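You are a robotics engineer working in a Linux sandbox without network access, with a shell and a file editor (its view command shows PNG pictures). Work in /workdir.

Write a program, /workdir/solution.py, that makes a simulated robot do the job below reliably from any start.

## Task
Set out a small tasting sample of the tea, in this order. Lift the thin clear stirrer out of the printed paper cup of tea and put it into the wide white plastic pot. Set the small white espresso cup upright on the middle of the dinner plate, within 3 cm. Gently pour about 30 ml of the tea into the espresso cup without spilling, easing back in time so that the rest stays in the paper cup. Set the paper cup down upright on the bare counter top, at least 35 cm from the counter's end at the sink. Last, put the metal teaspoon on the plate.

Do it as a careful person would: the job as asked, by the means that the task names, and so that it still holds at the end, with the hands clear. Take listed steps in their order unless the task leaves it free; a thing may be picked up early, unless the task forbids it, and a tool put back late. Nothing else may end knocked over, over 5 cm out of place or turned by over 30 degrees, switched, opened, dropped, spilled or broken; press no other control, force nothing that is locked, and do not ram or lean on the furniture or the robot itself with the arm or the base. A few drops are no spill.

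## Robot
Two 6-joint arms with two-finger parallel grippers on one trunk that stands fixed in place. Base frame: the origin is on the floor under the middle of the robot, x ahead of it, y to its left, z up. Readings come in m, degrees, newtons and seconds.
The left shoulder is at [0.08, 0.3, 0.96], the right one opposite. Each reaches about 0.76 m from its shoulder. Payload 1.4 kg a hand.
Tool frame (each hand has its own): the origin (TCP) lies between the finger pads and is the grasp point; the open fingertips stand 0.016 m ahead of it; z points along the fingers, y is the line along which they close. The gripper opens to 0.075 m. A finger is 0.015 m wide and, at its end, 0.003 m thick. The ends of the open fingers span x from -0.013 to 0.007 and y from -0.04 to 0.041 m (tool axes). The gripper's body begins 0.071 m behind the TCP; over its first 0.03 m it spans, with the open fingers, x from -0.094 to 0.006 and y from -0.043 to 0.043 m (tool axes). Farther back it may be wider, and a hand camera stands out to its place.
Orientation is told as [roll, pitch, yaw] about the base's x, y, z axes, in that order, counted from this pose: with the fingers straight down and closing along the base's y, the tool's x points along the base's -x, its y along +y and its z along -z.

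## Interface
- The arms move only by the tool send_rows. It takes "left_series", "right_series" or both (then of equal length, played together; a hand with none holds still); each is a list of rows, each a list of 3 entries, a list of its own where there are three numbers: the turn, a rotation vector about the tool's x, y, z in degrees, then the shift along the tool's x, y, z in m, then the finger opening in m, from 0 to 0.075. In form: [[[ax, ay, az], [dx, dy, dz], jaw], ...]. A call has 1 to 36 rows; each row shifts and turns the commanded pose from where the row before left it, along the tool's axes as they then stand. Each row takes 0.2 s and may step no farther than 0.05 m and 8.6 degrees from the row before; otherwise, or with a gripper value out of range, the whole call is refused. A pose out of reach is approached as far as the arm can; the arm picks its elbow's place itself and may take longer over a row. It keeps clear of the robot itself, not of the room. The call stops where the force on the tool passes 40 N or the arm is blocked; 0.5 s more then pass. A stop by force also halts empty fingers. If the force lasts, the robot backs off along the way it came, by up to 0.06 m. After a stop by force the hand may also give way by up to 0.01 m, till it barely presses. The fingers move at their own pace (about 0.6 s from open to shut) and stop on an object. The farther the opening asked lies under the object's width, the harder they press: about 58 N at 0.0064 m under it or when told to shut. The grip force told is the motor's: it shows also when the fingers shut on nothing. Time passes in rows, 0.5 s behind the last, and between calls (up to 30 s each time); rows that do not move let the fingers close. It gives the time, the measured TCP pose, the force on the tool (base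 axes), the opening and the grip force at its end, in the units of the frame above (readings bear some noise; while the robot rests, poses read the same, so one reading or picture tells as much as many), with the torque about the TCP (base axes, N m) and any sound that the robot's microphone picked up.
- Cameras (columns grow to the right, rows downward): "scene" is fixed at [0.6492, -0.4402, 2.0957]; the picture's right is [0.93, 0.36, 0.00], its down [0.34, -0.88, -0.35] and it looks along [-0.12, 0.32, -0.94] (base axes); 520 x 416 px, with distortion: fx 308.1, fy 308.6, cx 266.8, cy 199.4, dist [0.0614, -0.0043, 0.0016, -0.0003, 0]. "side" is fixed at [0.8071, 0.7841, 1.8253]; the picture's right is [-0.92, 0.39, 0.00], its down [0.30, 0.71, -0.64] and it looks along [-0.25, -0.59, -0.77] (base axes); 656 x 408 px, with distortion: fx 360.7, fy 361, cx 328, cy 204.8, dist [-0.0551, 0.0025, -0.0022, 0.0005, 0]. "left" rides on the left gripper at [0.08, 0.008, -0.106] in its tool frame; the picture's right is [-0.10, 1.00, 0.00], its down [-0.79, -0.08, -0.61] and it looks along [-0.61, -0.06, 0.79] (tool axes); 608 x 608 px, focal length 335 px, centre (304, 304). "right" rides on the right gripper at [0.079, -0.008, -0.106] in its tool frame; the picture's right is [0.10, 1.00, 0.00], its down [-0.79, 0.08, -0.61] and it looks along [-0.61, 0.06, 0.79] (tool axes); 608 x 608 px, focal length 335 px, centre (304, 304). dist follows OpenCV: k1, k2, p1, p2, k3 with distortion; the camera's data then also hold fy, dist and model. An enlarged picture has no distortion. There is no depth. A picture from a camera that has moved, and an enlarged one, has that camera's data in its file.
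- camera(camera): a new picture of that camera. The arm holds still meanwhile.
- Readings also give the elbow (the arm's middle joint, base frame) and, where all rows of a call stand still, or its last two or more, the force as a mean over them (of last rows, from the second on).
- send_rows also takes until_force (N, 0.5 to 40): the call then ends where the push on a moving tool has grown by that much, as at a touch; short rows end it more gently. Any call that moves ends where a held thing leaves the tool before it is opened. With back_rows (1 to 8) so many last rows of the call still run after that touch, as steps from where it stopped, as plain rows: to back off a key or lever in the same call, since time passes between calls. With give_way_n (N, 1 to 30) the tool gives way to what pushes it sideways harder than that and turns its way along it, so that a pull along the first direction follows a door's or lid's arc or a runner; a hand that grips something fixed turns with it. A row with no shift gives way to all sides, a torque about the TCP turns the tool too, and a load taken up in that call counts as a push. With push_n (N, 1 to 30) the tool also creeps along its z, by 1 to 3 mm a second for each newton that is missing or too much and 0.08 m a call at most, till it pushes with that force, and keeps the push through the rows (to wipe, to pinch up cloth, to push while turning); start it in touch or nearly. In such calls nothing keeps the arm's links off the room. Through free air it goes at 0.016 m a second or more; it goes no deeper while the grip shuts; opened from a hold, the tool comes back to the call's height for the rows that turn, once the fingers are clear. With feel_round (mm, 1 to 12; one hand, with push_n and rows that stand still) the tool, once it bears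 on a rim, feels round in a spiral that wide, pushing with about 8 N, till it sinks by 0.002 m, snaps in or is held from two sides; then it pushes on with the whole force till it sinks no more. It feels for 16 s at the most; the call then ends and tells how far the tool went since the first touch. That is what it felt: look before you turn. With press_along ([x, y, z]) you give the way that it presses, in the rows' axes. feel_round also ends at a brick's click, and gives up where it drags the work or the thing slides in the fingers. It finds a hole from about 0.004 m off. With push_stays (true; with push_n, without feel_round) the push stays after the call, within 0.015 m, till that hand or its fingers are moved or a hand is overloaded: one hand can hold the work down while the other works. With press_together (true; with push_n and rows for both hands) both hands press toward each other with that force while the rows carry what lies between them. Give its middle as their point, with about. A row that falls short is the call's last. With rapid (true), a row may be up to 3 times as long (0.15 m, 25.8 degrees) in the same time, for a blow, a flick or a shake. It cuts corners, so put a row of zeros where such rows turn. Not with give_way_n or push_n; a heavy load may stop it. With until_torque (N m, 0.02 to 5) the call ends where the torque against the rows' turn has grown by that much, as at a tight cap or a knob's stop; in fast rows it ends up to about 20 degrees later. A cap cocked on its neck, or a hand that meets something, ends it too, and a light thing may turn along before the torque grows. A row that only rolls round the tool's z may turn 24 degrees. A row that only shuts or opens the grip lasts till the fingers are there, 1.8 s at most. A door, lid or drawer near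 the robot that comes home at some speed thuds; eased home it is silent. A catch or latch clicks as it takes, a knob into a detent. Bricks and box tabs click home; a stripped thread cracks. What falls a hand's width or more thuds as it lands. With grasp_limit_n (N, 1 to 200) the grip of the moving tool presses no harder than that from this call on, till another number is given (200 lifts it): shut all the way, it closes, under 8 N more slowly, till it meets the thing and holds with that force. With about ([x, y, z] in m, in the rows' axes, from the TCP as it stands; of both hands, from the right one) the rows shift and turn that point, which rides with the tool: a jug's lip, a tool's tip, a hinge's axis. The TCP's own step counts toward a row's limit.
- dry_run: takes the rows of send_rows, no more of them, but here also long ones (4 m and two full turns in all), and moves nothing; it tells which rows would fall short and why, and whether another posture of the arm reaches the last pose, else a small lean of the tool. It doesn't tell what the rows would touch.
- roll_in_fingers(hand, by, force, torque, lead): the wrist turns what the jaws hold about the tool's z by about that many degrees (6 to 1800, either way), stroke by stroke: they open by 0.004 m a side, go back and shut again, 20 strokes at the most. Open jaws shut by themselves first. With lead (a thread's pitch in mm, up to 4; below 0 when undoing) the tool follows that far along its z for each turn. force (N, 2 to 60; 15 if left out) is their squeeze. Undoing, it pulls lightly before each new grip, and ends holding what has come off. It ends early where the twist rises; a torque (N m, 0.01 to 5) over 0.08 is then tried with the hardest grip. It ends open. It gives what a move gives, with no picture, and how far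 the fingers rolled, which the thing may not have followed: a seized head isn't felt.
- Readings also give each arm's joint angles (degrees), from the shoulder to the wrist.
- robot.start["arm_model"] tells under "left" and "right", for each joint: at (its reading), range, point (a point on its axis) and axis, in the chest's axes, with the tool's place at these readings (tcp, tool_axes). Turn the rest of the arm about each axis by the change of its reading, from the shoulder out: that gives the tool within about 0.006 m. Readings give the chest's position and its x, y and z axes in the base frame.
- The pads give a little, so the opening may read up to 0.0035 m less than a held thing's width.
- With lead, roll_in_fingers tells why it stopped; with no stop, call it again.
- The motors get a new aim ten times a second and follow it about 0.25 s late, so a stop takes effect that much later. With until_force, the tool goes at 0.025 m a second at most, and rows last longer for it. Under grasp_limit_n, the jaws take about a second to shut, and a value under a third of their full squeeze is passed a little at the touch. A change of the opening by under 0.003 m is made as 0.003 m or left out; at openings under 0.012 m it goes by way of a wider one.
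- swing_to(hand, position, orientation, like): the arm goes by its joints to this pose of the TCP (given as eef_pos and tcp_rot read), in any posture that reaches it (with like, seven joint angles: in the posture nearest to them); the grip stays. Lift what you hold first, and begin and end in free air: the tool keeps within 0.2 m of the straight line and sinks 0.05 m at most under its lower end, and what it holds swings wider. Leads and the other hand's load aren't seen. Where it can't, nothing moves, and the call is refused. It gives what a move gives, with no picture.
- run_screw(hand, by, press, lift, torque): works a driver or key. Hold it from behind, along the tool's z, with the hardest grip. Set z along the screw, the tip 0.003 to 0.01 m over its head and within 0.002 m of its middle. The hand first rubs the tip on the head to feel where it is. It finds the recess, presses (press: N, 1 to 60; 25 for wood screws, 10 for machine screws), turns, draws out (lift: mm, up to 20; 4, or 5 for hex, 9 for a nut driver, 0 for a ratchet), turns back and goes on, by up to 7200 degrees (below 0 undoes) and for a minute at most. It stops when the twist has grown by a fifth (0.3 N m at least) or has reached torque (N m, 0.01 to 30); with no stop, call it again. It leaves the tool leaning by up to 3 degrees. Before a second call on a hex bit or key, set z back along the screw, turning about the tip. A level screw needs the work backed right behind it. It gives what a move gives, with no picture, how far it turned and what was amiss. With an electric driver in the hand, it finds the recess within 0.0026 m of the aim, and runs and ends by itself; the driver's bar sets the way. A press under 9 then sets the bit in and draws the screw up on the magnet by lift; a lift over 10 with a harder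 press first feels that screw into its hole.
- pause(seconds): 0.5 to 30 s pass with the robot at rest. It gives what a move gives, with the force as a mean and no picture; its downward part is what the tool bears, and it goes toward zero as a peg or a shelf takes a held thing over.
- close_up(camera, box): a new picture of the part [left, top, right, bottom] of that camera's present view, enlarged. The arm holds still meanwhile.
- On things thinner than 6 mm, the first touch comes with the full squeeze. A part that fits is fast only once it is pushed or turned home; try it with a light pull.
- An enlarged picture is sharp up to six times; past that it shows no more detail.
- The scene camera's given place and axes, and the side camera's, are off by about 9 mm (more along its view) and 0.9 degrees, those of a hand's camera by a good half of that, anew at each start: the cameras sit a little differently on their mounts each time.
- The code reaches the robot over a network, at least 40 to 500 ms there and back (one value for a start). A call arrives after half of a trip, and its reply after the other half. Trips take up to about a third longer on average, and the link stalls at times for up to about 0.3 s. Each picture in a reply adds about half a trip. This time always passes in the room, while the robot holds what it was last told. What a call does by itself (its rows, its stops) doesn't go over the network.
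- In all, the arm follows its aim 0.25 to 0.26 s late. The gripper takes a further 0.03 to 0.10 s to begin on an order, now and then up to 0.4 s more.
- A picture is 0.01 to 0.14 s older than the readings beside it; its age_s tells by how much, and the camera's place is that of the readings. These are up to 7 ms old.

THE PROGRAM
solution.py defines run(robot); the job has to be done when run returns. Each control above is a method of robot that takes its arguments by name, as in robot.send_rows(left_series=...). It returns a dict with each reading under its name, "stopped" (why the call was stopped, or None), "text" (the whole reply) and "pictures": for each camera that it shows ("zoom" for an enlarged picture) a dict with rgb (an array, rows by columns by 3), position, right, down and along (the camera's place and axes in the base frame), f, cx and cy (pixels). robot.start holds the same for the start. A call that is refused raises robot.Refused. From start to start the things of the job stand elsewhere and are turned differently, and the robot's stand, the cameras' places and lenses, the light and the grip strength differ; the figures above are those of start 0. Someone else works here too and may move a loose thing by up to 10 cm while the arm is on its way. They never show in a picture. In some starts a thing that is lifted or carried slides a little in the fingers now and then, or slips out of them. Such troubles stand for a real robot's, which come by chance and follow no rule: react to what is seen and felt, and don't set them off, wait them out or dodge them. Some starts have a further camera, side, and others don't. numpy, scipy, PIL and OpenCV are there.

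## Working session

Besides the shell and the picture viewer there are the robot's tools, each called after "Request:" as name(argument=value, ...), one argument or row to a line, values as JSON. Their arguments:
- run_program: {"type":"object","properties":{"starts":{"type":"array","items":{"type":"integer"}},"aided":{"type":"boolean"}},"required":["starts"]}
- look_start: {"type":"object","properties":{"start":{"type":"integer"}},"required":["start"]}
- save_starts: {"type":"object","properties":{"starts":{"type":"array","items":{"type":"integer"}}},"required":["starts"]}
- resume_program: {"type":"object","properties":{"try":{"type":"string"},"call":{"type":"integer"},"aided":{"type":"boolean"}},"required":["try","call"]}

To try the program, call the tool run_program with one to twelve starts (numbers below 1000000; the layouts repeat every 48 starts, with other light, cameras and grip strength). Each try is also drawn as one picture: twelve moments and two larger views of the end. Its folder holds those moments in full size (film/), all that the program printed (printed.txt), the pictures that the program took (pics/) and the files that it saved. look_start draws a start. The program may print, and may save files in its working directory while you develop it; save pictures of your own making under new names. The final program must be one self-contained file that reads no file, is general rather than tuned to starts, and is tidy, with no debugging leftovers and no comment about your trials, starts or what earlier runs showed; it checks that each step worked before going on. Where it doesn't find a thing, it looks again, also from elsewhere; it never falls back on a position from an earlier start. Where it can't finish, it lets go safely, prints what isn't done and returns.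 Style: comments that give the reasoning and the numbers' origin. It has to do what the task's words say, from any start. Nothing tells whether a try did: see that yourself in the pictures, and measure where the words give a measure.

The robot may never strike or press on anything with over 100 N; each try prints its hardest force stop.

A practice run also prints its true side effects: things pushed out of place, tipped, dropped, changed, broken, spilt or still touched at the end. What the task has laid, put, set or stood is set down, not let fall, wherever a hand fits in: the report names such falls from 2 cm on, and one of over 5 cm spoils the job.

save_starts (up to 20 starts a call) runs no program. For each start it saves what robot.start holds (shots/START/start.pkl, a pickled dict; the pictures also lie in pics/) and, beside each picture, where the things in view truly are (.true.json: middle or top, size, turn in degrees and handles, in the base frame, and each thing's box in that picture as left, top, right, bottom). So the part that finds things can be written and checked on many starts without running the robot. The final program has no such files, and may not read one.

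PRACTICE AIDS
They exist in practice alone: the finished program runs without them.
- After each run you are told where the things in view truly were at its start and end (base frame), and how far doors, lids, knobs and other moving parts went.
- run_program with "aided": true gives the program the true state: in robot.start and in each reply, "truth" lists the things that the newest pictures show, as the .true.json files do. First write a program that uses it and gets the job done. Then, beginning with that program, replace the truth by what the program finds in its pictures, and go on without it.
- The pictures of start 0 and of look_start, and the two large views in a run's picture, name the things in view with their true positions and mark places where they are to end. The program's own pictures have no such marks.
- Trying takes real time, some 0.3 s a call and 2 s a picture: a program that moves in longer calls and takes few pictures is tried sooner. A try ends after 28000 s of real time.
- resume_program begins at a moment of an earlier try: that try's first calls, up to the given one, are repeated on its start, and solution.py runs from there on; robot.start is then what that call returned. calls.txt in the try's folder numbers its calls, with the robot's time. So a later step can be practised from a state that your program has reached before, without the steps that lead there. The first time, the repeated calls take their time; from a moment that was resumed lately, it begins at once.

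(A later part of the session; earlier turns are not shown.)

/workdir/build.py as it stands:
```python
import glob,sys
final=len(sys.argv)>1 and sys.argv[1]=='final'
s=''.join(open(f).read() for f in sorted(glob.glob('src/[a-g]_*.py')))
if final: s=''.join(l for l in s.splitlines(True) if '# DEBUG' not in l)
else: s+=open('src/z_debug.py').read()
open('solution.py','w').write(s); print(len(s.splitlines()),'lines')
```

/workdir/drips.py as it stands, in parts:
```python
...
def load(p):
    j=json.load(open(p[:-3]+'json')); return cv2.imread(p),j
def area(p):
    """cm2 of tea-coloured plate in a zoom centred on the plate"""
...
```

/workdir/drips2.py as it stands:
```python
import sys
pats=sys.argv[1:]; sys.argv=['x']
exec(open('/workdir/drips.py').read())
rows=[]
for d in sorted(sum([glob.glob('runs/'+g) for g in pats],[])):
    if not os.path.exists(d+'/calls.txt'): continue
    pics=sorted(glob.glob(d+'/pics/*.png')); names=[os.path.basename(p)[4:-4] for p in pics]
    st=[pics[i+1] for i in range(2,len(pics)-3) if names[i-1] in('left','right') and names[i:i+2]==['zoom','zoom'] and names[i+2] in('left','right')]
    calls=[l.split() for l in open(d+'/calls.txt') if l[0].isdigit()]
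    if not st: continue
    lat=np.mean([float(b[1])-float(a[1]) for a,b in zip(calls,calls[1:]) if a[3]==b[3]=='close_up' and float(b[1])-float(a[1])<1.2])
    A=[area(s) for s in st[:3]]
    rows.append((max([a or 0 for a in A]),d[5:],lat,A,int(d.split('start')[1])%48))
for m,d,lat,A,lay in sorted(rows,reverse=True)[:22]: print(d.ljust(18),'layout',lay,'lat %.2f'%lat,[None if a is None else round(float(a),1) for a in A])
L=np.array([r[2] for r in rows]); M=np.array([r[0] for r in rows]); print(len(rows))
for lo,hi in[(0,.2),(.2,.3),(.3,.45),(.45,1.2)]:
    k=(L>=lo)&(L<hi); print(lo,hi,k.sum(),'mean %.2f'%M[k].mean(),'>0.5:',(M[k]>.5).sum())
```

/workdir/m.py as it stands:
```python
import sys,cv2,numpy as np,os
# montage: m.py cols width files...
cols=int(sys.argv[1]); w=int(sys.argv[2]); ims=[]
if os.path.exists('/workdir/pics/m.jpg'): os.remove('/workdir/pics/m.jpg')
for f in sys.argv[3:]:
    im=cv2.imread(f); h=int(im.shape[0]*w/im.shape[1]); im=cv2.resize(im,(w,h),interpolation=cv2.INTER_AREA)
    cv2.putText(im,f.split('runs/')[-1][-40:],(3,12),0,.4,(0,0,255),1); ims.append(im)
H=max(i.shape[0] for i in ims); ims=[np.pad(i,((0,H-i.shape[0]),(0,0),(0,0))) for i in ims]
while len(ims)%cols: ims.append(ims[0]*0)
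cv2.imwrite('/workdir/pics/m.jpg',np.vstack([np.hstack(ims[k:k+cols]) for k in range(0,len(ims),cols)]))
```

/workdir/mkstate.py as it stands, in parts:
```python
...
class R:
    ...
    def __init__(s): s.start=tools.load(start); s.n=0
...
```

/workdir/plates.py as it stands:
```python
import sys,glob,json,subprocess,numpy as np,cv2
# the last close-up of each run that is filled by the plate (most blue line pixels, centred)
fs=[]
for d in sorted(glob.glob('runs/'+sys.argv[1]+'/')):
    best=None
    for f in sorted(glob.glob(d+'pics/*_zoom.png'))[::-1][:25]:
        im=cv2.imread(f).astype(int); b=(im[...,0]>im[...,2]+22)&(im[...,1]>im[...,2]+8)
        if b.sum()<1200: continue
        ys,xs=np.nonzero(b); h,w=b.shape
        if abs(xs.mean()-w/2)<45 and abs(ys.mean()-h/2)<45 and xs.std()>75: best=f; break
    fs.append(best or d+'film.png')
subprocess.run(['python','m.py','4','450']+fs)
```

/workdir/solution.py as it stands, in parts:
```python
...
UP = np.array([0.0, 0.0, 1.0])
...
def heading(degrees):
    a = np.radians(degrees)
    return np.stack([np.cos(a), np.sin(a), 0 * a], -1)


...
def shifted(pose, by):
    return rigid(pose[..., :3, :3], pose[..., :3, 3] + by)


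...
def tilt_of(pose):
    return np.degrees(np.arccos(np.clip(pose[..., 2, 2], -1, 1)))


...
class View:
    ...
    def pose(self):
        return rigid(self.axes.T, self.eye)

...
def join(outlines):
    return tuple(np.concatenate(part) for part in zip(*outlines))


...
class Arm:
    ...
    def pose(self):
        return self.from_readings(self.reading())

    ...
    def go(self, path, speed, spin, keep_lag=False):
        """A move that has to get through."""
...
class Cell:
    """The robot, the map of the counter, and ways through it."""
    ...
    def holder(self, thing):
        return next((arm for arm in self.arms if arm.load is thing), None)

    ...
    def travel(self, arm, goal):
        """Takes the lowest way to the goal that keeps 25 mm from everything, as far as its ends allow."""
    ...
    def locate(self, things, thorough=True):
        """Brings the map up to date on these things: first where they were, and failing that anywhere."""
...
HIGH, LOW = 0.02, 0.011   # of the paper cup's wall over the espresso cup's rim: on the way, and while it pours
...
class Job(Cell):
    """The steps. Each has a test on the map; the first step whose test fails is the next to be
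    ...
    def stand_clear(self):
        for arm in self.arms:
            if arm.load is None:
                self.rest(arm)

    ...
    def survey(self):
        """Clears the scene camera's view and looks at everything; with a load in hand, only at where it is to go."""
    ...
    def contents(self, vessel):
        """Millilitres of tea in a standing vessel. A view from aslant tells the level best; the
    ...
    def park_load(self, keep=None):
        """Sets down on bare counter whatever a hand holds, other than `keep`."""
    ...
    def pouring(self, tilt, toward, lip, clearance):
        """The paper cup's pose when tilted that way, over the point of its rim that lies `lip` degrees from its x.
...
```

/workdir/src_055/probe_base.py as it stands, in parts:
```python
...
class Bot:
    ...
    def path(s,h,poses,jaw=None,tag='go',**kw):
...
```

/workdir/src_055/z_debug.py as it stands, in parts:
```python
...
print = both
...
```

```bash
cd /workdir && python build.py >/dev/null && cp solution.py devsol.py && cp final_060.py solution.py && cat > lipz.py <<'E'
import sys,importlib.util
pats=sys.argv[1:]; sys.argv=['x']
exec(open('/workdir/drips.py').read())
spec=importlib.util.spec_from_file_location('solution','devsol.py'); S=importlib.util.module_from_spec(spec); sys.modules['solution']=S; spec.loader.exec_module(S)
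import pickle
for d in sorted(sum([glob.glob('runs/'+g) for g in pats],[])):
    if not os.path.exists(d+'/trace.txt'): continue
    T=open(d+'/trace.txt').read()
    pours=re.findall(r'(\d+) pour \[(.*?)\]',T); tilts=re.findall(r'(\d+) tilt \[(.*?)\]',T)
    pos={int(a):np.array(b.split(),float) for a,b in re.findall(r'^(\d+) t=[\d.]+ \w \d+ \[(.*?)\]',T,re.M)}
    pics=sorted(glob.glob(d+'/pics/*.png')); names=[os.path.basename(p)[4:-4] for p in pics]
    st=[pics[i+1] for i in range(2,len(pics)-3) if names[i-1] in('left','right') and names[i:i+2]==['zoom','zoom'] and names[i+2] in('left','right')]
    line=''
    for k,(n,t) in enumerate(tilts[:2]):
        n=int(n); t=list(map(float,t.split())); p=list(map(float,[b for a,b in pours if int(a)<n][-1].split()))
        f=[f for f in sorted(glob.glob(d+'/state_*.pkl')) if int(f[-7:-4])>n]
        try: job=pickle.load(open(f[0],'rb')); g=job.last_stage.grip
        except Exception as e: continue
        out=[]
        for m,tilt in ((n-1,p[1]-5),(n,t[2])):
            if m not in pos: continue
            e=1000*(pos[m]-(job.pouring(tilt,p[3],p[4],S.LOW)@np.linalg.inv(g))[:3,3]); h=S.heading(p[3])
            out.append('fwd %4.1f side %4.1f up %4.1f'%(e@h,np.cross(h,e)[2],e[2]))
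        line+=' | '+' > '.join(out)+' A %.1f'%(area(st[k]) or 0 if k<len(st) else -1)
    print(d[5:].ljust(15),line)
E
python lipz.py '049_*' '052_*' '061_*' '063_*' 2>&1 | tail -30
```

```text
049_start288     | fwd -1.4 side  0.4 up -6.9 > fwd -1.1 side  0.3 up -5.5 A 0.0 | fwd  0.2 side -1.4 up -8.5 > fwd  0.4 side -2.6 up -6.5 A 0.0
049_start291     | fwd  0.8 side -0.1 up -2.2 > fwd -0.3 side  0.6 up  2.2 A 0.0 | fwd  0.3 side -0.7 up -1.7 > fwd  1.1 side  0.2 up -1.0 A 0.0
049_start292     | fwd  0.6 side -1.2 up  1.0 > fwd -0.1 side  0.7 up -2.7 A 0.0 | fwd -0.0 side  1.1 up -3.0 > fwd  0.5 side -0.2 up  1.2 A 0.0
049_start295     | fwd -1.1 side  0.6 up  0.6 > fwd  1.5 side -0.6 up -0.9 A 0.0 | fwd -0.9 side -0.4 up  1.3 > fwd  1.5 side -0.5 up  0.1 A 0.0
049_start300     | fwd  2.1 side  1.1 up  1.7 > fwd  1.5 side -0.8 up  0.8 A 0.2 | fwd  1.0 side  0.2 up  2.7 > fwd  1.0 side  0.6 up  1.5 A 0.2
049_start307     | fwd -0.7 side -1.7 up -6.1 > fwd  0.6 side -0.3 up -2.3 A 0.1 | fwd  0.5 side -1.6 up -5.0 > fwd  0.2 side -0.6 up -0.6 A 0.1
049_start316     | fwd -1.0 side  3.2 up -4.7 > fwd  1.2 side -0.5 up -0.3 A 0.0 | fwd  0.8 side -2.8 up  5.5 > fwd  1.0 side  1.0 up -7.1 A 0.0
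049_start320     | fwd  0.3 side  1.4 up -3.6 > fwd -0.4 side  0.5 up -4.7 A 0.0 | fwd  0.3 side  0.9 up -8.1 > fwd  0.1 side -1.1 up -3.4 A 0.0
049_start324     | fwd -0.1 side  0.4 up  0.7 > fwd  1.1 side  0.5 up -4.7 A 0.0 | fwd  1.2 side  1.2 up -2.9 > fwd  1.6 side -0.0 up  1.3 A 0.0
049_start326     | fwd  0.6 side -1.5 up  0.9 > fwd -0.1 side -1.0 up  0.4 A 0.0 | fwd  0.2 side -2.5 up  6.8 > fwd  0.8 side  0.4 up  2.4 A 0.4
049_start328     | fwd  0.1 side -0.7 up  3.0 > fwd  0.1 side -1.2 up  2.4 A 0.0 | fwd  1.8 side -1.3 up  4.5 > fwd  0.4 side -4.0 up  7.4 A 0.0
049_start329     | fwd  0.8 side -0.2 up -8.2 > fwd  0.9 side  0.8 up -3.9 A 0.0 | fwd  1.6 side  1.1 up -1.3 > fwd  1.2 side  0.3 up -2.5 A 0.0
052_start10      | fwd  0.6 side  0.8 up -1.4 > fwd  1.0 side -2.9 up  4.7 A 0.0 | fwd  0.4 side -0.0 up  1.2 > fwd  1.5 side -1.4 up  1.6 A 0.0
052_start189     | fwd  1.7 side  0.3 up  3.7 > fwd  3.0 side -0.0 up  1.5 A 0.0 | fwd  2.7 side -0.1 up  4.9 > fwd  1.8 side  1.2 up  1.7 A 0.0
052_start211     | fwd  3.4 side -1.5 up -0.5 > fwd  2.6 side -1.9 up -3.7 A 0.0 | fwd  1.7 side -0.2 up -3.3 > fwd  3.2 side  0.7 up -3.0 A 0.0
052_start288     | fwd  2.2 side -2.4 up -5.3 > fwd  1.3 side  0.1 up -1.6 A 0.0 | fwd -0.3 side -0.3 up -2.6 > fwd  1.2 side  0.1 up  1.0 A 0.0
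052_start292     | fwd  0.8 side -0.5 up -8.1 > fwd  1.0 side  1.2 up  3.4 A 0.0 | fwd -0.4 side  1.4 up  0.3 > fwd  0.5 side  1.3 up  3.0 A 0.0
052_start329     | fwd -2.0 side  0.3 up -10.6 > fwd  1.6 side -1.1 up -5.7 A 0.0 | fwd  1.4 side -1.0 up -7.6 > fwd  0.3 side  0.6 up -9.6 A 0.0
052_start349     | fwd  2.6 side  1.6 up  6.1 > fwd  2.2 side  4.2 up  5.3 A 0.0 | fwd  0.7 side  0.7 up  1.8 > fwd  1.6 side  2.8 up  4.6 A 0.0
052_start39      | fwd  1.2 side -0.6 up  0.4 > fwd  1.1 side  3.3 up  3.1 A 0.0 | fwd  2.1 side  1.4 up  3.5 > fwd  1.7 side  3.4 up  6.7 A 0.0
052_start397     | fwd  1.1 side  1.1 up  5.3 > fwd  2.4 side  1.2 up  0.1 A 0.2 | fwd  1.9 side  3.4 up  6.2 > fwd  2.0 side  1.6 up  3.2 A 0.2
052_start445     | fwd  0.4 side  1.1 up -3.1 > fwd  1.0 side  0.1 up -2.1 A 0.0 | fwd  1.2 side  2.5 up -3.4 > fwd -0.8 side  0.4 up -2.8 A 0.0
061_start14844   | fwd  2.8 side -0.3 up  0.7 > fwd  1.1 side -0.0 up  1.8 A 0.0 | fwd  1.4 side  0.4 up  2.9 > fwd  2.1 side -0.5 up  3.1 A 0.0
061_start54845   | fwd -0.5 side -0.2 up -0.3 > fwd  1.1 side -0.0 up -2.1 A 0.0 | fwd  1.1 side -0.4 up -2.7 > fwd -1.1 side  0.5 up -2.8 A 0.0
063_start20513   | fwd -0.1 side  0.2 up -1.9 > fwd  0.5 side  0.1 up  4.2 A 0.0 | fwd  0.3 side -0.2 up  2.1 > fwd -0.4 side -0.8 up -0.6 A 0.0
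063_start352     | fwd  2.5 side  1.2 up  4.0 > fwd  1.9 side  2.7 up  2.8 A 0.0 | fwd  2.0 side  4.5 up  4.5 > fwd  1.7 side  3.1 up  5.6 A 0.0
063_start6039    | fwd -0.3 side  1.1 up -3.0 > fwd  0.8 side  2.1 up  4.6 A 1.4 | fwd  0.3 side  0.8 up  2.5 > fwd  1.8 side  2.0 up  2.0 A 1.8
```

```bash
cd /workdir && cmp solution.py final_060.py && echo same && python - <<'E'
import glob,random
random.seed(64)
used={int(d.split('start')[1]) for d in glob.glob('runs/*_start*')}|{int(d.split('/')[1]) for d in glob.glob('shots/*') if d.split('/')[1].isdigit()}
cov={int(d.split('start')[1])%48 for d in glob.glob('runs/060_*')+glob.glob('runs/062_*')}
todo=[k for k in range(48) if k not in cov|{2,46}]
out=[]
for k in todo:
    while (s:=k+48*random.randrange(100,20000)) in used: pass
    out.append(s)
print(todo); print(out[0::2]); print(out[1::2])
E
```

```text
same
[0, 10, 13, 14, 16, 18, 19, 20, 21, 22, 25, 26, 27, 32, 35, 36, 37, 39, 40, 41, 42, 45]
[753696, 640141, 31312, 427363, 236709, 660265, 316635, 136403, 13237, 279400, 927594]
[201178, 848078, 324882, 321524, 130342, 696938, 43520, 638580, 105207, 170633, 76749]
```

Request:
run_program(
  starts=[753696,640141,31312,427363,236709,660265,316635,136403,13237,279400,927594],
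)

```text
start 753696: the program ran to its end; ended at 256 s after 187 calls; force stops 0; side effects: none; picture: runs/064_start753696/film.png
truly, at the start (base frame, m): drink stirrer middle [0.559, -0.505, 0.907], turned -92.0 degrees; deli pot middle [0.686, -0.525, 0.881], turned 169.0 degrees; espresso cup middle [0.432, -0.27, 0.878], turned 137.0 degrees; dinner plate middle [0.72, -0.246, 0.862], turned -102.0 degrees; paper cup middle [0.55, -0.498, 0.894], turned -90.0 degrees; cooled counter top top [0.71, 0.55, 0.85], turned -90.0 degrees; teaspoon middle [0.363, -0.652, 0.857], turned -30.0 degrees; ham pack middle [0.43, 0.15, 0.855], turned -90.0 degrees; cooled counter defrost button middle [0.322, -0.541, 0.678], slid to -0.0 (shut 0.0, open 0.004); cooled counter standby button middle [0.322, -0.541, 0.663], slid to -0.0 (shut 0.0, open 0.004); mince portion middle [0.66, 0.27, 0.889], turned 56.0 degrees; mince portion middle [0.66, 0.37, 0.889], turned 67.0 degrees; mince portion middle [0.66, 0.47, 0.889], turned -174.0 degrees; prep board middle [0.71, 0.37, 0.859], turned -88.0 degrees; mince portion middle [0.76, 0.37, 0.889], turned -101.0 degrees; mince portion middle [0.76, 0.47, 0.889], turned 175.0 degrees
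truly, at the end (base frame, m): drink stirrer middle [0.684, -0.538, 0.891], turned 167.0 degrees; deli pot middle [0.686, -0.525, 0.881], turned 169.0 degrees; espresso cup middle [0.714, -0.245, 0.883], turned 170.0 degrees; dinner plate middle [0.72, -0.246, 0.862], turned -102.0 degrees; paper cup middle [0.523, -0.109, 0.894], turned -41.0 degrees; cooled counter top top [0.71, 0.55, 0.85], turned -90.0 degrees; teaspoon middle [0.709, -0.31, 0.873], turned -15.0 degrees
truly, parts that move: cooled counter defrost button slides from 0 (shut) to 4 (open) mm: -0 at the start, -0 to -0 on the way, -0 at the end; cooled counter standby button slides from 0 (shut) to 4 (open) mm: -0 at the start, -0 to -0 on the way, -0 at the end; burger press ram slides from 0 (shut) to 97 (open) mm: -0 at the start, -0 to -0 on the way, -0 at the end; burger press lever turns from 0 (shut) to 92 (open) degrees: -0 at the start, -0 to -0 on the way, -0 at the end
All done; the sample reads 28 ml.

start 640141: the program ran to its end; ended at 321 s after 218 calls; force stops 0; side effects: none; picture: runs/064_start640141/film.png
truly, at the start (base frame, m): drink stirrer middle [0.559, -0.455, 0.907], turned -92.0 degrees; deli pot middle [0.514, -0.554, 0.881], turned 174.0 degrees; espresso cup middle [0.373, -0.221, 0.878], turned 42.0 degrees; dinner plate middle [0.69, -0.152, 0.862], turned -88.0 degrees; paper cup middle [0.55, -0.448, 0.894], turned -90.0 degrees; cooled counter top top [0.71, 0.6, 0.85], turned -90.0 degrees; teaspoon middle [0.38, -0.483, 0.857], turned -118.0 degrees; ham pack middle [0.43, 0.2, 0.855], turned -90.0 degrees; cooled counter defrost button middle [0.322, -0.491, 0.678], slid to -0.0 (shut 0.0, open 0.004); mince portion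 middle [0.66, 0.32, 0.889], turned 56.0 degrees; cooled counter standby button middle [0.322, -0.491, 0.663], slid to -0.0 (shut 0.0, open 0.004); mince portion middle [0.66, 0.42, 0.889], turned 67.0 degrees; prep board middle [0.71, 0.42, 0.859], turned -88.0 degrees; mince portion middle [0.66, 0.52, 0.889], turned -174.0 degrees; mince portion middle [0.76, 0.42, 0.889], turned -101.0 degrees; mince portion middle [0.76, 0.52, 0.889], turned 175.0 degrees
truly, at the end (base frame, m): drink stirrer middle [0.516, -0.568, 0.891], turned 28.0 degrees; deli pot middle [0.514, -0.554, 0.881], turned 174.0 degrees; espresso cup middle [0.702, -0.146, 0.883], turned 32.0 degrees; dinner plate middle [0.69, -0.152, 0.862], turned -88.0 degrees; paper cup middle [0.517, -0.007, 0.894], turned -42.0 degrees; cooled counter top top [0.71, 0.6, 0.85], turned -90.0 degrees; teaspoon middle [0.688, -0.209, 0.869], turned -25.0 degrees
truly, parts that move: cooled counter defrost button slides from 0 (shut) to 4 (open) mm: -0 at the start, -0 to -0 on the way, -0 at the end; cooled counter standby button slides from 0 (shut) to 4 (open) mm: -0 at the start, -0 to -0 on the way, -0 at the end; burger press ram slides from 0 (shut) to 97 (open) mm: -0 at the start, -0 to -0 on the way, -0 at the end; burger press lever turns from 0 (shut) to 92 (open) degrees: -0 at the start, -0 to -0 on the way, -0 at the end
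While trying to put the teaspoon on the plate: the teaspoon is no longer where it was.
All done; the sample reads 29 ml.

start 31312: the program ran to its end; ended at 344 s after 197 calls; force stops 0; side effects: none; picture: runs/064_start31312/film.png
truly, at the start (base frame, m): drink stirrer middle [0.559, -0.605, 0.907], turned -92.0 degrees; deli pot middle [0.663, -0.683, 0.881], turned 168.0 degrees; espresso cup middle [0.377, -0.465, 0.878], turned 83.0 degrees; dinner plate middle [0.709, -0.314, 0.862], turned 8.0 degrees; paper cup middle [0.55, -0.598, 0.894], turned -90.0 degrees; cooled counter top top [0.71, 0.45, 0.85], turned -90.0 degrees; teaspoon middle [0.393, -0.622, 0.857], turned 83.0 degrees; cooled counter defrost button middle [0.322, -0.641, 0.678], slid to -0.0 (shut 0.0, open 0.004); cooled counter standby button middle [0.322, -0.641, 0.663], slid to -0.0 (shut 0.0, open 0.004); ham pack middle [0.43, 0.05, 0.855], turned -90.0 degrees; mince portion middle [0.66, 0.27, 0.889], turned 67.0 degrees; mince portion middle [0.66, 0.37, 0.889], turned -174.0 degrees; mince portion middle [0.66, 0.17, 0.889], turned 56.0 degrees; prep board middle [0.71, 0.27, 0.859], turned -88.0 degrees; mince portion middle [0.76, 0.27, 0.889], turned -101.0 degrees; mince portion middle [0.76, 0.37, 0.889], turned 175.0 degrees
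truly, at the end (base frame, m): drink stirrer middle [0.669, -0.671, 0.89], turned -30.0 degrees; deli pot middle [0.663, -0.683, 0.881], turned 168.0 degrees; espresso cup middle [0.702, -0.309, 0.883], turned 163.0 degrees; dinner plate middle [0.709, -0.314, 0.862], turned 8.0 degrees; paper cup middle [0.567, -0.141, 0.894], turned -54.0 degrees; cooled counter top top [0.71, 0.45, 0.85], turned -90.0 degrees; teaspoon middle [0.687, -0.377, 0.874], turned 161.0 degrees; cooled counter defrost button middle [0.322, -0.641, 0.678], slid to -0.0 (shut 0.0, open 0.004); cooled counter standby button middle [0.322, -0.641, 0.663], slid to -0.0 (shut 0.0, open 0.004)
truly, parts that move: cooled counter defrost button slides from 0 (shut) to 4 (open) mm: -0 at the start, -0 to -0 on the way, -0 at the end; cooled counter standby button slides from 0 (shut) to 4 (open) mm: -0 at the start, -0 to -0 on the way, -0 at the end; burger press ram slides from 0 (shut) to 97 (open) mm: -0 at the start, -0 to -0 on the way, -0 at the end; burger press lever turns from 0 (shut) to 92 (open) degrees: -0 at the start, -0 to -0 on the way, -0 at the end
All done; the sample reads 29 ml.

start 427363: the program ran to its end; ended at 332 s after 212 calls; force stops 0; side effects: none; picture: runs/064_start427363/film.png
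truly, at the start (base frame, m): drink stirrer middle [0.609, -0.055, 0.907], turned -92.0 degrees; deli pot middle [0.792, -0.178, 0.881], turned 83.0 degrees; espresso cup middle [0.482, 0.146, 0.878], turned -148.0 degrees; dinner plate middle [0.739, 0.239, 0.862], turned -32.0 degrees; paper cup middle [0.6, -0.048, 0.894], turned -90.0 degrees; teaspoon middle [0.484, -0.131, 0.857], turned -131.0 degrees; cooled counter defrost button middle [0.372, -0.091, 0.678], slid to -0.0 (shut 0.0, open 0.004); ham pack middle [0.48, 0.6, 0.855], turned -90.0 degrees; cooled counter standby button middle [0.372, -0.091, 0.663], slid to -0.0 (shut 0.0, open 0.004); deep steel pan middle [0.642, -0.468, 0.94], turned -1.0 degrees
truly, at the end (base frame, m): drink stirrer middle [0.79, -0.191, 0.89], turned 164.0 degrees; deli pot middle [0.792, -0.178, 0.881], turned 83.0 degrees; espresso cup middle [0.735, 0.238, 0.883], turned -165.0 degrees; dinner plate middle [0.739, 0.239, 0.862], turned -33.0 degrees; paper cup middle [0.671, 0.473, 0.894], turned -49.0 degrees; teaspoon middle [0.736, 0.3, 0.868], turned -156.0 degrees; ham pack middle [0.48, 0.6, 0.855], turned -90.0 degrees
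truly, parts that move: cooled counter defrost button slides from 0 (shut) to 4 (open) mm: -0 at the start, -0 to -0 on the way, -0 at the end; cooled counter standby button slides from 0 (shut) to 4 (open) mm: -0 at the start, -0 to -0 on the way, -0 at the end; burger press ram slides from 0 (shut) to 97 (open) mm: -0 at the start, -0 to -0 on the way, -0 at the end; burger press lever turns from 0 (shut) to 92 (open) degrees: -0 at the start, -0 to -0 on the way, -0 at the end
All done; the sample reads 29 ml.

start 236709: the program ran to its end; ended at 286 s after 184 calls; force stops 0; side effects: none; picture: runs/064_start236709/film.png
truly, at the start (base frame, m): drink stirrer middle [0.559, -0.405, 0.907], turned -92.0 degrees; deli pot middle [0.721, -0.426, 0.881], turned -48.0 degrees; espresso cup middle [0.456, -0.123, 0.878], turned 89.0 degrees; dinner plate middle [0.729, -0.143, 0.862], turned -71.0 degrees; paper cup middle [0.55, -0.398, 0.894], turned -90.0 degrees; cooled counter top top [0.71, 0.65, 0.85], turned -90.0 degrees; teaspoon middle [0.364, -0.528, 0.857], turned 152.0 degrees; ham pack middle [0.43, 0.25, 0.855], turned -90.0 degrees; mince portion middle [0.66, 0.37, 0.889], turned 56.0 degrees; cooled counter defrost button middle [0.322, -0.441, 0.678], slid to -0.0 (shut 0.0, open 0.004); cooled counter standby button middle [0.322, -0.441, 0.663], slid to -0.0 (shut 0.0, open 0.004); mince portion middle [0.66, 0.47, 0.889], turned 67.0 degrees; prep board middle [0.71, 0.47, 0.859], turned -88.0 degrees; mince portion middle [0.66, 0.57, 0.889], turned -174.0 degrees; mince portion middle [0.76, 0.47, 0.889], turned -101.0 degrees; deep steel pan middle [0.592, -0.818, 0.94], turned -1.0 degrees
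truly, at the end (base frame, m): drink stirrer middle [0.717, -0.439, 0.891], turned 165.0 degrees; deli pot middle [0.721, -0.426, 0.881], turned -48.0 degrees; espresso cup middle [0.725, -0.14, 0.883], turned 47.0 degrees; dinner plate middle [0.729, -0.143, 0.862], turned -71.0 degrees; paper cup middle [0.55, -0.011, 0.894], turned -51.0 degrees; cooled counter top top [0.71, 0.65, 0.85], turned -90.0 degrees; teaspoon middle [0.697, -0.087, 0.873], turned -151.0 degrees
truly, parts that move: cooled counter defrost button slides from 0 (shut) to 4 (open) mm: -0 at the start, -0 to -0 on the way, -0 at the end; cooled counter standby button slides from 0 (shut) to 4 (open) mm: -0 at the start, -0 to -0 on the way, -0 at the end; burger press ram slides from 0 (shut) to 97 (open) mm: -0 at the start, -0 to -0 on the way, -0 at the end; burger press lever turns from 0 (shut) to 92 (open) degrees: -0 at the start, -0 to -0 on the way, -0 at the end
All done; the sample reads 28 ml.

start 660265: the program ran to its end; ended at 256 s after 178 calls; force stops 0; side effects: none; picture: runs/064_start660265/film.png
truly, at the start (base frame, m): drink stirrer middle [0.559, -0.405, 0.907], turned -92.0 degrees; deli pot middle [0.688, -0.475, 0.881], turned -27.0 degrees; espresso cup middle [0.49, -0.241, 0.878], turned -21.0 degrees; dinner plate middle [0.731, -0.155, 0.862], turned 157.0 degrees; paper cup middle [0.55, -0.398, 0.894], turned -90.0 degrees; cooled counter top top [0.71, 0.65, 0.85], turned -90.0 degrees; teaspoon middle [0.433, -0.423, 0.857], turned -20.0 degrees; ham pack middle [0.43, 0.25, 0.855], turned -90.0 degrees; mince portion middle [0.66, 0.37, 0.889], turned 56.0 degrees; cooled counter defrost button middle [0.322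, -0.441, 0.678], slid to -0.0 (shut 0.0, open 0.004); cooled counter standby button middle [0.322, -0.441, 0.663], slid to -0.0 (shut 0.0, open 0.004); mince portion middle [0.66, 0.47, 0.889], turned 67.0 degrees; prep board middle [0.71, 0.47, 0.859], turned -88.0 degrees; mince portion middle [0.66, 0.57, 0.889], turned -174.0 degrees; mince portion middle [0.76, 0.47, 0.889], turned -101.0 degrees; deep steel pan middle [0.592, -0.818, 0.94], turned -1.0 degrees
truly, at the end (base frame, m): drink stirrer middle [0.689, -0.462, 0.89], turned -5.0 degrees; deli pot middle [0.688, -0.475, 0.881], turned -27.0 degrees; espresso cup middle [0.728, -0.156, 0.883], turned -6.0 degrees; dinner plate middle [0.731, -0.155, 0.862], turned 157.0 degrees; paper cup middle [0.545, -0.011, 0.894], turned -48.0 degrees; cooled counter top top [0.71, 0.65, 0.85], turned -90.0 degrees; teaspoon middle [0.706, -0.212, 0.869], turned 1.0 degrees
truly, parts that move: cooled counter defrost button slides from 0 (shut) to 4 (open) mm: -0 at the start, -0 to -0 on the way, -0 at the end; cooled counter standby button slides from 0 (shut) to 4 (open) mm: -0 at the start, -0 to -0 on the way, -0 at the end; burger press ram slides from 0 (shut) to 97 (open) mm: -0 at the start, -0 to -0 on the way, -0 at the end; burger press lever turns from 0 (shut) to 92 (open) degrees: -0 at the start, -0 to -0 on the way, -0 at the end; condenser panel turns from 0 (shut) to 95 (open) degrees: 0 at the start, 0 to 0 on the way, 0 at the end
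All done; the sample reads 31 ml.

start 316635: the program ran to its end; ended at 248 s after 180 calls; force stops 0; side effects: none; picture: runs/064_start316635/film.png
truly, at the start (base frame, m): deli pot middle [0.7, -0.628, 0.881], turned -42.0 degrees; espresso cup middle [0.344, -0.296, 0.878], turned -128.0 degrees; dinner plate middle [0.7, -0.237, 0.862], turned 66.0 degrees; paper cup middle [0.55, -0.498, 0.894], turned -90.0 degrees; cooled counter top top [0.71, 0.55, 0.85], turned -90.0 degrees; teaspoon middle [0.425, -0.547, 0.857], turned 144.0 degrees; ham pack middle [0.43, 0.15, 0.855], turned -90.0 degrees; mince portion middle [0.66, 0.27, 0.889], turned 56.0 degrees; mince portion middle [0.66, 0.37, 0.889], turned 67.0 degrees; cooled counter standby button middle [0.322, -0.541, 0.663], slid to -0.0 (shut 0.0, open 0.004); mince portion middle [0.66, 0.47, 0.889], turned -174.0 degrees; prep board middle [0.71, 0.37, 0.859], turned -88.0 degrees; mince portion middle [0.76, 0.37, 0.889], turned -101.0 degrees; mince portion middle [0.76, 0.47, 0.889], turned 175.0 degrees
truly, at the end (base frame, m): deli pot middle [0.7, -0.628, 0.881], turned -42.0 degrees; espresso cup middle [0.692, -0.242, 0.883], turned -162.0 degrees; dinner plate middle [0.7, -0.237, 0.862], turned 66.0 degrees; paper cup middle [0.57, -0.063, 0.894], turned -48.0 degrees; cooled counter top top [0.71, 0.55, 0.85], turned -90.0 degrees; teaspoon middle [0.671, -0.181, 0.873], turned -152.0 degrees
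truly, parts that move: cooled counter standby button slides from 0 (shut) to 4 (open) mm: -0 at the start, -0 to -0 on the way, -0 at the end; burger press ram slides from 0 (shut) to 97 (open) mm: -0 at the start, -0 to -0 on the way, -0 at the end; burger press lever turns from 0 (shut) to 92 (open) degrees: -0 at the start, -0 to -0 on the way, -0 at the end; portion scale tare button slides from 0 (shut) to 2 (open) mm: -0 at the start, -0 to -0 on the way, -0 at the end
All done; the sample reads 30 ml.

start 136403: the program ran to its end; ended at 318 s after 203 calls; force stops 0; side effects: none; picture: runs/064_start136403/film.png
truly, at the start (base frame, m): deli pot middle [0.686, -0.57, 0.881], turned -172.0 degrees; espresso cup middle [0.424, -0.244, 0.878], turned 40.0 degrees; dinner plate middle [0.683, -0.237, 0.862], turned -27.0 degrees; paper cup middle [0.55, -0.498, 0.894], turned -90.0 degrees; cooled counter top top [0.71, 0.55, 0.85], turned -90.0 degrees; teaspoon middle [0.425, -0.503, 0.857], turned -61.0 degrees; ham pack middle [0.43, 0.15, 0.855], turned -90.0 degrees; cooled counter defrost button middle [0.322, -0.541, 0.678], slid to -0.0 (shut 0.0, open 0.004); cooled counter standby button middle [0.322, -0.541, 0.663], slid to -0.0 (shut 0.0, open 0.004); mince portion middle [0.66, 0.27, 0.889], turned 56.0 degrees; mince portion middle [0.66, 0.37, 0.889], turned 67.0 degrees; mince portion middle [0.66, 0.47, 0.889], turned -174.0 degrees; prep board middle [0.71, 0.37, 0.859], turned -88.0 degrees; mince portion middle [0.76, 0.37, 0.889], turned -101.0 degrees; mince portion middle [0.76, 0.47, 0.889], turned 175.0 degrees
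truly, at the end (base frame, m): drink stirrer middle [0.688, -0.557, 0.89], turned -9.0 degrees; deli pot middle [0.686, -0.57, 0.881], turned -172.0 degrees; espresso cup middle [0.693, -0.234, 0.883], turned 24.0 degrees; dinner plate middle [0.683, -0.237, 0.862], turned -27.0 degrees; paper cup middle [0.523, -0.084, 0.894], turned -34.0 degrees; cooled counter top top [0.71, 0.55, 0.85], turned -90.0 degrees; teaspoon middle [0.675, -0.174, 0.873], turned 14.0 degrees
truly, parts that move: cooled counter defrost button slides from 0 (shut) to 4 (open) mm: -0 at the start, -0 to -0 on the way, -0 at the end; cooled counter standby button slides from 0 (shut) to 4 (open) mm: -0 at the start, -0 to -0 on the way, -0 at the end; burger press ram slides from 0 (shut) to 97 (open) mm: -0 at the start, -0 to -0 on the way, -0 at the end; burger press lever turns from 0 (shut) to 92 (open) degrees: -0 at the start, -0 to -0 on the way, -0 at the end
While trying to set the espresso cup on the plate: the espresso cup is no longer where it was.
All done; the sample reads 29 ml.

start 13237: the program ran to its end; ended at 300 s after 179 calls; force stops 0; side effects: none; picture: runs/064_start13237/film.png
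truly, at the start (base frame, m): drink stirrer middle [0.559, -0.605, 0.907], turned -92.0 degrees; deli pot middle [0.541, -0.728, 0.881], turned -157.0 degrees; espresso cup middle [0.43, -0.485, 0.878], turned -80.0 degrees; dinner plate middle [0.667, -0.303, 0.862], turned 177.0 degrees; paper cup middle [0.55, -0.598, 0.894], turned -90.0 degrees; cooled counter top top [0.71, 0.45, 0.85], turned -90.0 degrees; teaspoon middle [0.429, -0.643, 0.857], turned 97.0 degrees; cooled counter defrost button middle [0.322, -0.641, 0.678], slid to -0.0 (shut 0.0, open 0.004); ham pack middle [0.43, 0.05, 0.855], turned -90.0 degrees; cooled counter standby button middle [0.322, -0.641, 0.663], slid to -0.0 (shut 0.0, open 0.004); mince portion middle [0.66, 0.27, 0.889], turned 67.0 degrees; mince portion middle [0.66, 0.37, 0.889], turned -174.0 degrees; mince portion middle [0.66, 0.17, 0.889], turned 56.0 degrees; prep board middle [0.71, 0.27, 0.859], turned -88.0 degrees; mince portion middle [0.76, 0.27, 0.889], turned -101.0 degrees; mince portion middle [0.76, 0.37, 0.889], turned 175.0 degrees
truly, at the end (base frame, m): drink stirrer middle [0.531, -0.739, 0.891], turned -19.0 degrees; deli pot middle [0.541, -0.728, 0.881], turned -158.0 degrees; espresso cup middle [0.678, -0.306, 0.883], turned -29.0 degrees; dinner plate middle [0.667, -0.303, 0.862], turned 177.0 degrees; paper cup middle [0.639, -0.083, 0.894], turned -42.0 degrees; cooled counter top top [0.71, 0.45, 0.85], turned -90.0 degrees; teaspoon middle [0.657, -0.372, 0.874], turned 169.0 degrees; cooled counter defrost button middle [0.322, -0.641, 0.678], slid to -0.0 (shut 0.0, open 0.004); cooled counter standby button middle [0.322, -0.641, 0.663], slid to -0.0 (shut 0.0, open 0.004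)
truly, parts that move: cooled counter defrost button slides from 0 (shut) to 4 (open) mm: -0 at the start, -0 to -0 on the way, -0 at the end; cooled counter standby button slides from 0 (shut) to 4 (open) mm: -0 at the start, -0 to -0 on the way, -0 at the end; burger press ram slides from 0 (shut) to 97 (open) mm: -0 at the start, -0 to -0 on the way, -0 at the end; burger press lever turns from 0 (shut) to 92 (open) degrees: -0 at the start, -0 to -0 on the way, -0 at the end; condenser panel turns from 0 (shut) to 95 (open) degrees: 0 at the start, 0 to 0 on the way, 0 at the end
All done; the sample reads 28 ml.

start 279400: the program ran to its end; ended at 259 s after 178 calls; force stops 0; side effects: none; picture: runs/064_start279400/film.png
truly, at the start (base frame, m): drink stirrer middle [0.559, -0.505, 0.907], turned -92.0 degrees; deli pot middle [0.69, -0.527, 0.881], turned 32.0 degrees; espresso cup middle [0.408, -0.218, 0.878], turned 137.0 degrees; dinner plate middle [0.67, -0.274, 0.862], turned -104.0 degrees; paper cup middle [0.55, -0.498, 0.894], turned -90.0 degrees; cooled counter top top [0.71, 0.55, 0.85], turned -90.0 degrees; teaspoon middle [0.502, -0.6, 0.857], turned 31.0 degrees; ham pack middle [0.43, 0.15, 0.855], turned -90.0 degrees; cooled counter defrost button middle [0.322, -0.541, 0.678], slid to -0.0 (shut 0.0, open 0.004); mince portion middle [0.66, 0.27, 0.889], turned 56.0 degrees; cooled counter standby button middle [0.322, -0.541, 0.663], slid to -0.0 (shut 0.0, open 0.004); mince portion middle [0.66, 0.37, 0.889], turned 67.0 degrees; mince portion middle [0.66, 0.47, 0.889], turned -174.0 degrees; prep board middle [0.71, 0.37, 0.859], turned -88.0 degrees; mince portion middle [0.76, 0.37, 0.889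], turned -101.0 degrees; mince portion middle [0.76, 0.47, 0.889], turned 175.0 degrees
truly, at the end (base frame, m): drink stirrer middle [0.673, -0.531, 0.893], turned -11.0 degrees; deli pot middle [0.69, -0.527, 0.881], turned 32.0 degrees; espresso cup middle [0.663, -0.274, 0.883], turned 170.0 degrees; dinner plate middle [0.67, -0.274, 0.862], turned -104.0 degrees; paper cup middle [0.534, -0.089, 0.894], turned -43.0 degrees; cooled counter top top [0.71, 0.55, 0.85], turned -90.0 degrees; teaspoon middle [0.653, -0.205, 0.875], turned 26.0 degrees
truly, parts that move: cooled counter defrost button slides from 0 (shut) to 4 (open) mm: -0 at the start, -0 to -0 on the way, -0 at the end; cooled counter standby button slides from 0 (shut) to 4 (open) mm: -0 at the start, -0 to -0 on the way, -0 at the end; burger press ram slides from 0 (shut) to 97 (open) mm: -0 at the start, -0 to -0 on the way, -0 at the end; burger press lever turns from 0 (shut) to 92 (open) degrees: -0 at the start, -0 to -0 on the way, -0 at the end
All done; the sample reads 28 ml.

start 927594: the program ran to its end; ended at 268 s after 185 calls; force stops 0; side effects: none; picture: runs/064_start927594/film.png
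truly, at the start (base frame, m): drink stirrer middle [0.559, -0.505, 0.907], turned -92.0 degrees; deli pot middle [0.713, -0.569, 0.881], turned -172.0 degrees; espresso cup middle [0.364, -0.272, 0.878], turned -55.0 degrees; dinner plate middle [0.702, -0.225, 0.862], turned 95.0 degrees; paper cup middle [0.55, -0.498, 0.894], turned -90.0 degrees; cooled counter top top [0.71, 0.55, 0.85], turned -90.0 degrees; teaspoon middle [0.567, -0.612, 0.857], turned 35.0 degrees; ham pack middle [0.43, 0.15, 0.855], turned -90.0 degrees; cooled counter defrost button middle [0.322, -0.541, 0.678], slid to -0.0 (shut 0.0, open 0.004); cooled counter standby button middle [0.322, -0.541, 0.663], slid to -0.0 (shut 0.0, open 0.004); mince portion middle [0.66, 0.27, 0.889], turned 56.0 degrees; mince portion middle [0.66, 0.37, 0.889], turned 67.0 degrees; mince portion middle [0.66, 0.47, 0.889], turned -174.0 degrees; prep board middle [0.71, 0.37, 0.859], turned -88.0 degrees; mince portion middle [0.76, 0.37, 0.889], turned -101.0 degrees; mince portion middle [0.76, 0.47, 0.889], turned 175.0 degrees
truly, at the end (base frame, m): drink stirrer middle [0.709, -0.556, 0.891], turned 5.0 degrees; deli pot middle [0.713, -0.569, 0.881], turned -172.0 degrees; espresso cup middle [0.715, -0.232, 0.883], turned -23.0 degrees; dinner plate middle [0.702, -0.225, 0.862], turned 95.0 degrees; paper cup middle [0.567, -0.055, 0.894], turned -44.0 degrees; cooled counter top top [0.71, 0.55, 0.85], turned -90.0 degrees; teaspoon middle [0.692, -0.16, 0.87], turned 35.0 degrees
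truly, parts that move: cooled counter defrost button slides from 0 (shut) to 4 (open) mm: -0 at the start, -0 to -0 on the way, -0 at the end; cooled counter standby button slides from 0 (shut) to 4 (open) mm: -0 at the start, -0 to -0 on the way, -0 at the end; burger press ram slides from 0 (shut) to 97 (open) mm: -0 at the start, -0 to -0 on the way, -0 at the end; burger press lever turns from 0 (shut) to 92 (open) degrees: -0 at the start, -0 to -0 on the way, -0 at the end
All done; the sample reads 29 ml.
```

```bash
cd /workdir && python drips2.py '064_*' | head -6; python plates.py '064_*' && python -c "
import cv2
im=cv2.imread('pics/m.jpg'); cv2.imwrite('pics/plates064.jpg',cv2.resize(im,None,fx=.8,fy=.8,interpolation=cv2.INTER_AREA))"; python m.py 4 350 $(ls runs/064_start316635/pics/*zoom.png | tail -5 | head -3) $(ls runs/064_start316635/film/* | tail -1)
```

```text
064_start31312     layout 16 lat 0.51 [0.0, 0.0, 3.8]
064_start13237     layout 37 lat 0.48 [0.7, 0.7]
064_start753696    layout 0 lat 0.20 [0.6, 0.7]
064_start427363    layout 19 lat 0.26 [0.3, 0.3]
064_start927594    layout 42 lat 0.18 [0.0, 0.0]
064_start660265    layout 25 lat 0.16 [0.0, 0.0]
```

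View /workdir/pics/plates064.jpg

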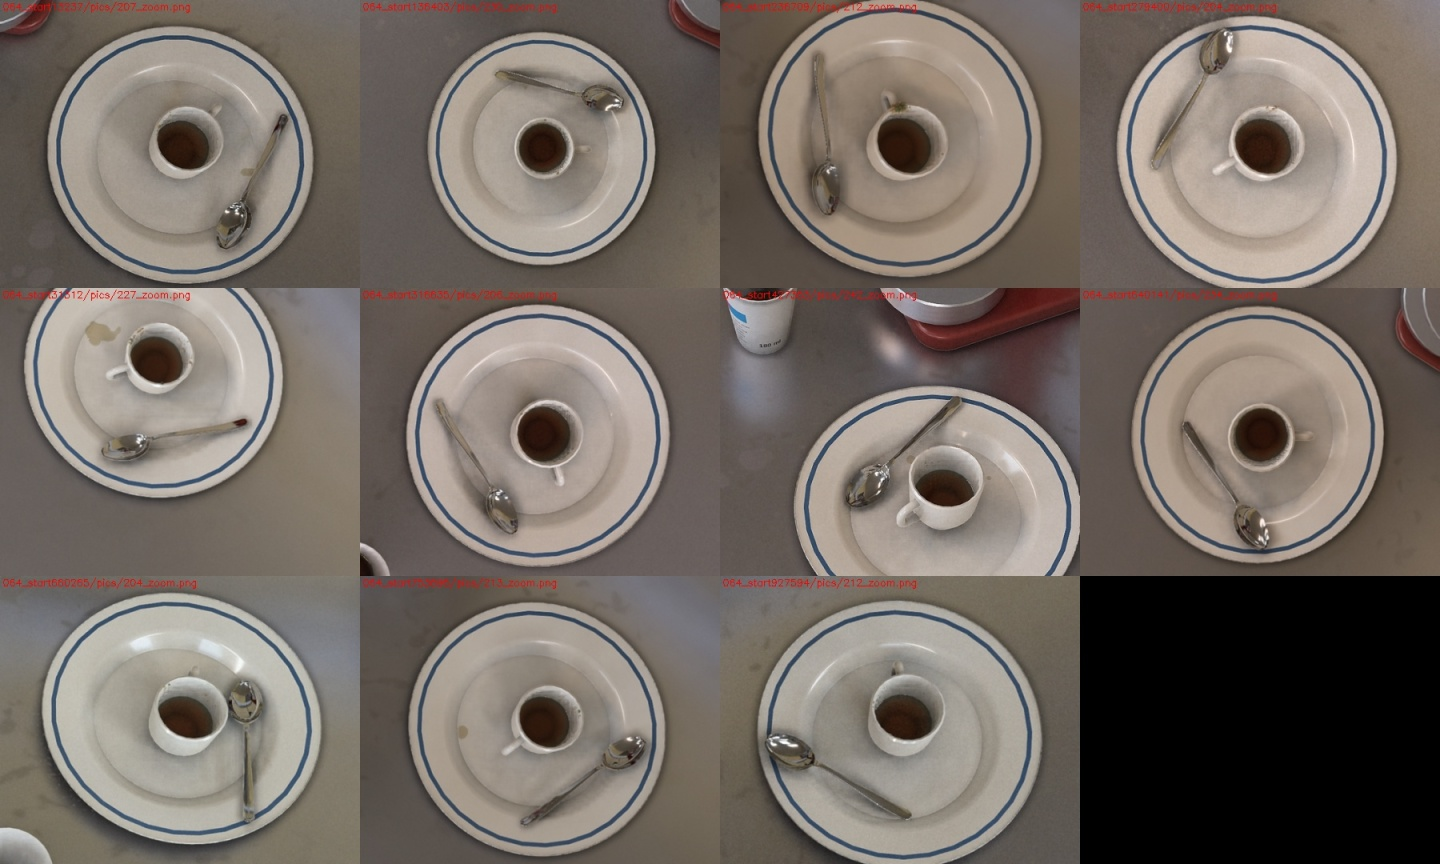

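View /workdir/pics/m.jpg

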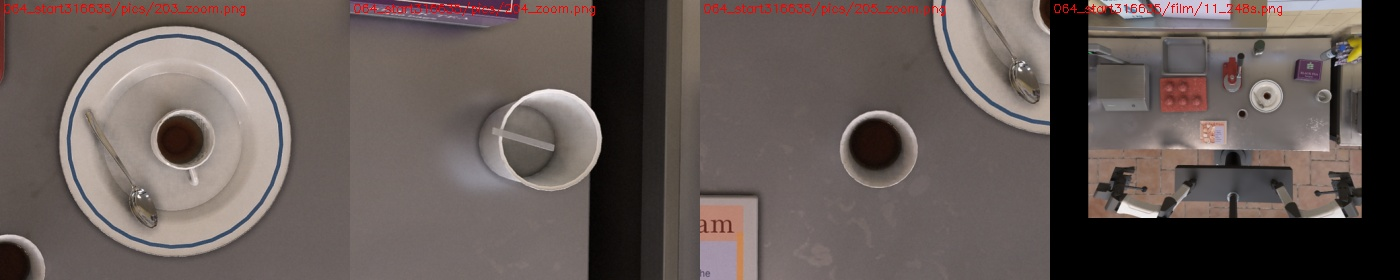

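```bash
cd /workdir && ls runs/064_start31312 | head -20; grep -rIl -i "spilt\|spilled" runs --include=*.txt --include=*.json | head; ls shots | tr '\n' ' ' | cut -c1-400; sed -n '118,160p' runs/064_start31312/calls.txt | tr '\n' ';'
```

```text
calls.txt
film
film.png
pics
printed.txt
solution.py
0 1 10 11 12 13 139317 14 148845 15 150631 151998 16 160816 161981 164867 17 173248 175954 18 188 19 190122 195119 198702 20 202163 208061 21 22 223514 227 229815 23 234 239643 24 25 251262 258176 26 27 28 289505 29 296997 3 30 31 32 325127 33 331821 334083 34 349 35 352353 36 37 38 39 4 40 403677 41 42 43 439563 44 45 47 48 483452 49 490487 5 51 514002 515949 52 53 538485 539499 54 545140 55 5547
118 175.5 s send_rows;119 179.6 s send_rows;120 179.9 s close_up;121 180.4 s close_up;122 187.8 s send_rows;123 188.1 s camera;124 189.2 s close_up;125 196.5 s send_rows;126 200.6 s send_rows;127 200.9 s camera;128 206.1 s send_rows;129 206.4 s camera;130 208.4 s send_rows;131 211.1 s send_rows;132 213.3 s send_rows;133 217.2 s send_rows;134 221.4 s send_rows;135 221.7 s close_up;136 222.2 s close_up;137 228.9 s send_rows;138 229.2 s camera;139 229.7 s close_up;140 236.2 s send_rows;141 240.3 s send_rows;142 240.6 s camera;143 246.2 s send_rows;144 246.5 s camera;145 248.6 s send_rows;146 250.8 s send_rows;147 252.8 s send_rows;148 257.0 s send_rows;149 261.1 s send_rows;150 261.4 s close_up;151 261.9 s close_up;152 268.4 s send_rows;153 268.7 s camera;154 269.2 s close_up;155 275.5 s send_rows;156 280.9 s send_rows;157 281.2 s camera;158 285.5 s send_rows;159 286.9 s send_rows;160 288.2 s send_rows;
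```

Request:
save_starts(
  starts=[6039],
)

```text
shots/6039: start.pkl, pics/000_scene.true.json, pics/000_right.true.json, pics/000_left.true.json, pics/000_side.true.json
```

```bash
cd /workdir && python mkstate.py 063_start6039 118 && cat > mk9.py <<'E'
import sys,base64,zlib
s=open('devsol.py').read()
s+='\nBLOB=%r\n'%base64.b64encode(zlib.compress(open('rp/063_start6039.pkl','rb').read())).decode()+f'TILT={sys.argv[1]}\n'+'''
import base64, zlib, io
def _run(robot):
    init = Cell.__init__
    job = Unp(io.BytesIO(zlib.decompress(base64.b64decode(BLOB)))).load()
    job.robot = robot; d = dict(job.__dict__); Cell.__init__ = lambda *a: None; Job.__init__(job, robot); Cell.__init__ = init; d.pop('steps'); job.__dict__.update(d)
    arm = job.holder(job.cup); toward, lip = 285., -55.
    real = job.espresso.pose
    def tools(t):
        job.espresso.pose = shifted(real, -0.058 * heading(toward) - 0.01 * UP)
        T = job.pouring(t, toward, lip, HIGH) @ np.linalg.inv(arm.grip); job.espresso.pose = real
        return T
    def tip(to, spin): arm.go(np.concatenate([arm.pose[None], tools(np.linspace(tilt_of(arm.pose @ arm.grip), to, 6)[1:])]), .08, spin)
    job.travel(arm, tools(0)); tip(49, 14); tip(53, 8); tip(TILT, 10); print('tilt', tilt_of(arm.pose @ arm.grip)); tip(47, 20); tip(0, 18)
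    job.park_load(); job.survey()
    print('before', job.tea, 'after', job.contents(job.cup), job.contents(job.cup))
    job.stand_clear(); job.locate([job.plate])
'''
open('solution.py','w').write(s); print(len(s))
E
python mk9.py 62.5
```

```text
While trying to put the stirrer into the pot: the plastic pot is no longer where it was.
  117 grip paper cup [0.86 0.75 0.85 0.61] [ 1.3 -0.5 -0.1] [ 0.1  0.4 -0.1]
  117 pour [ 70.12  57.6   65.72 285.   -55.     0.47  33.64 635.92   2.95]
152895
```

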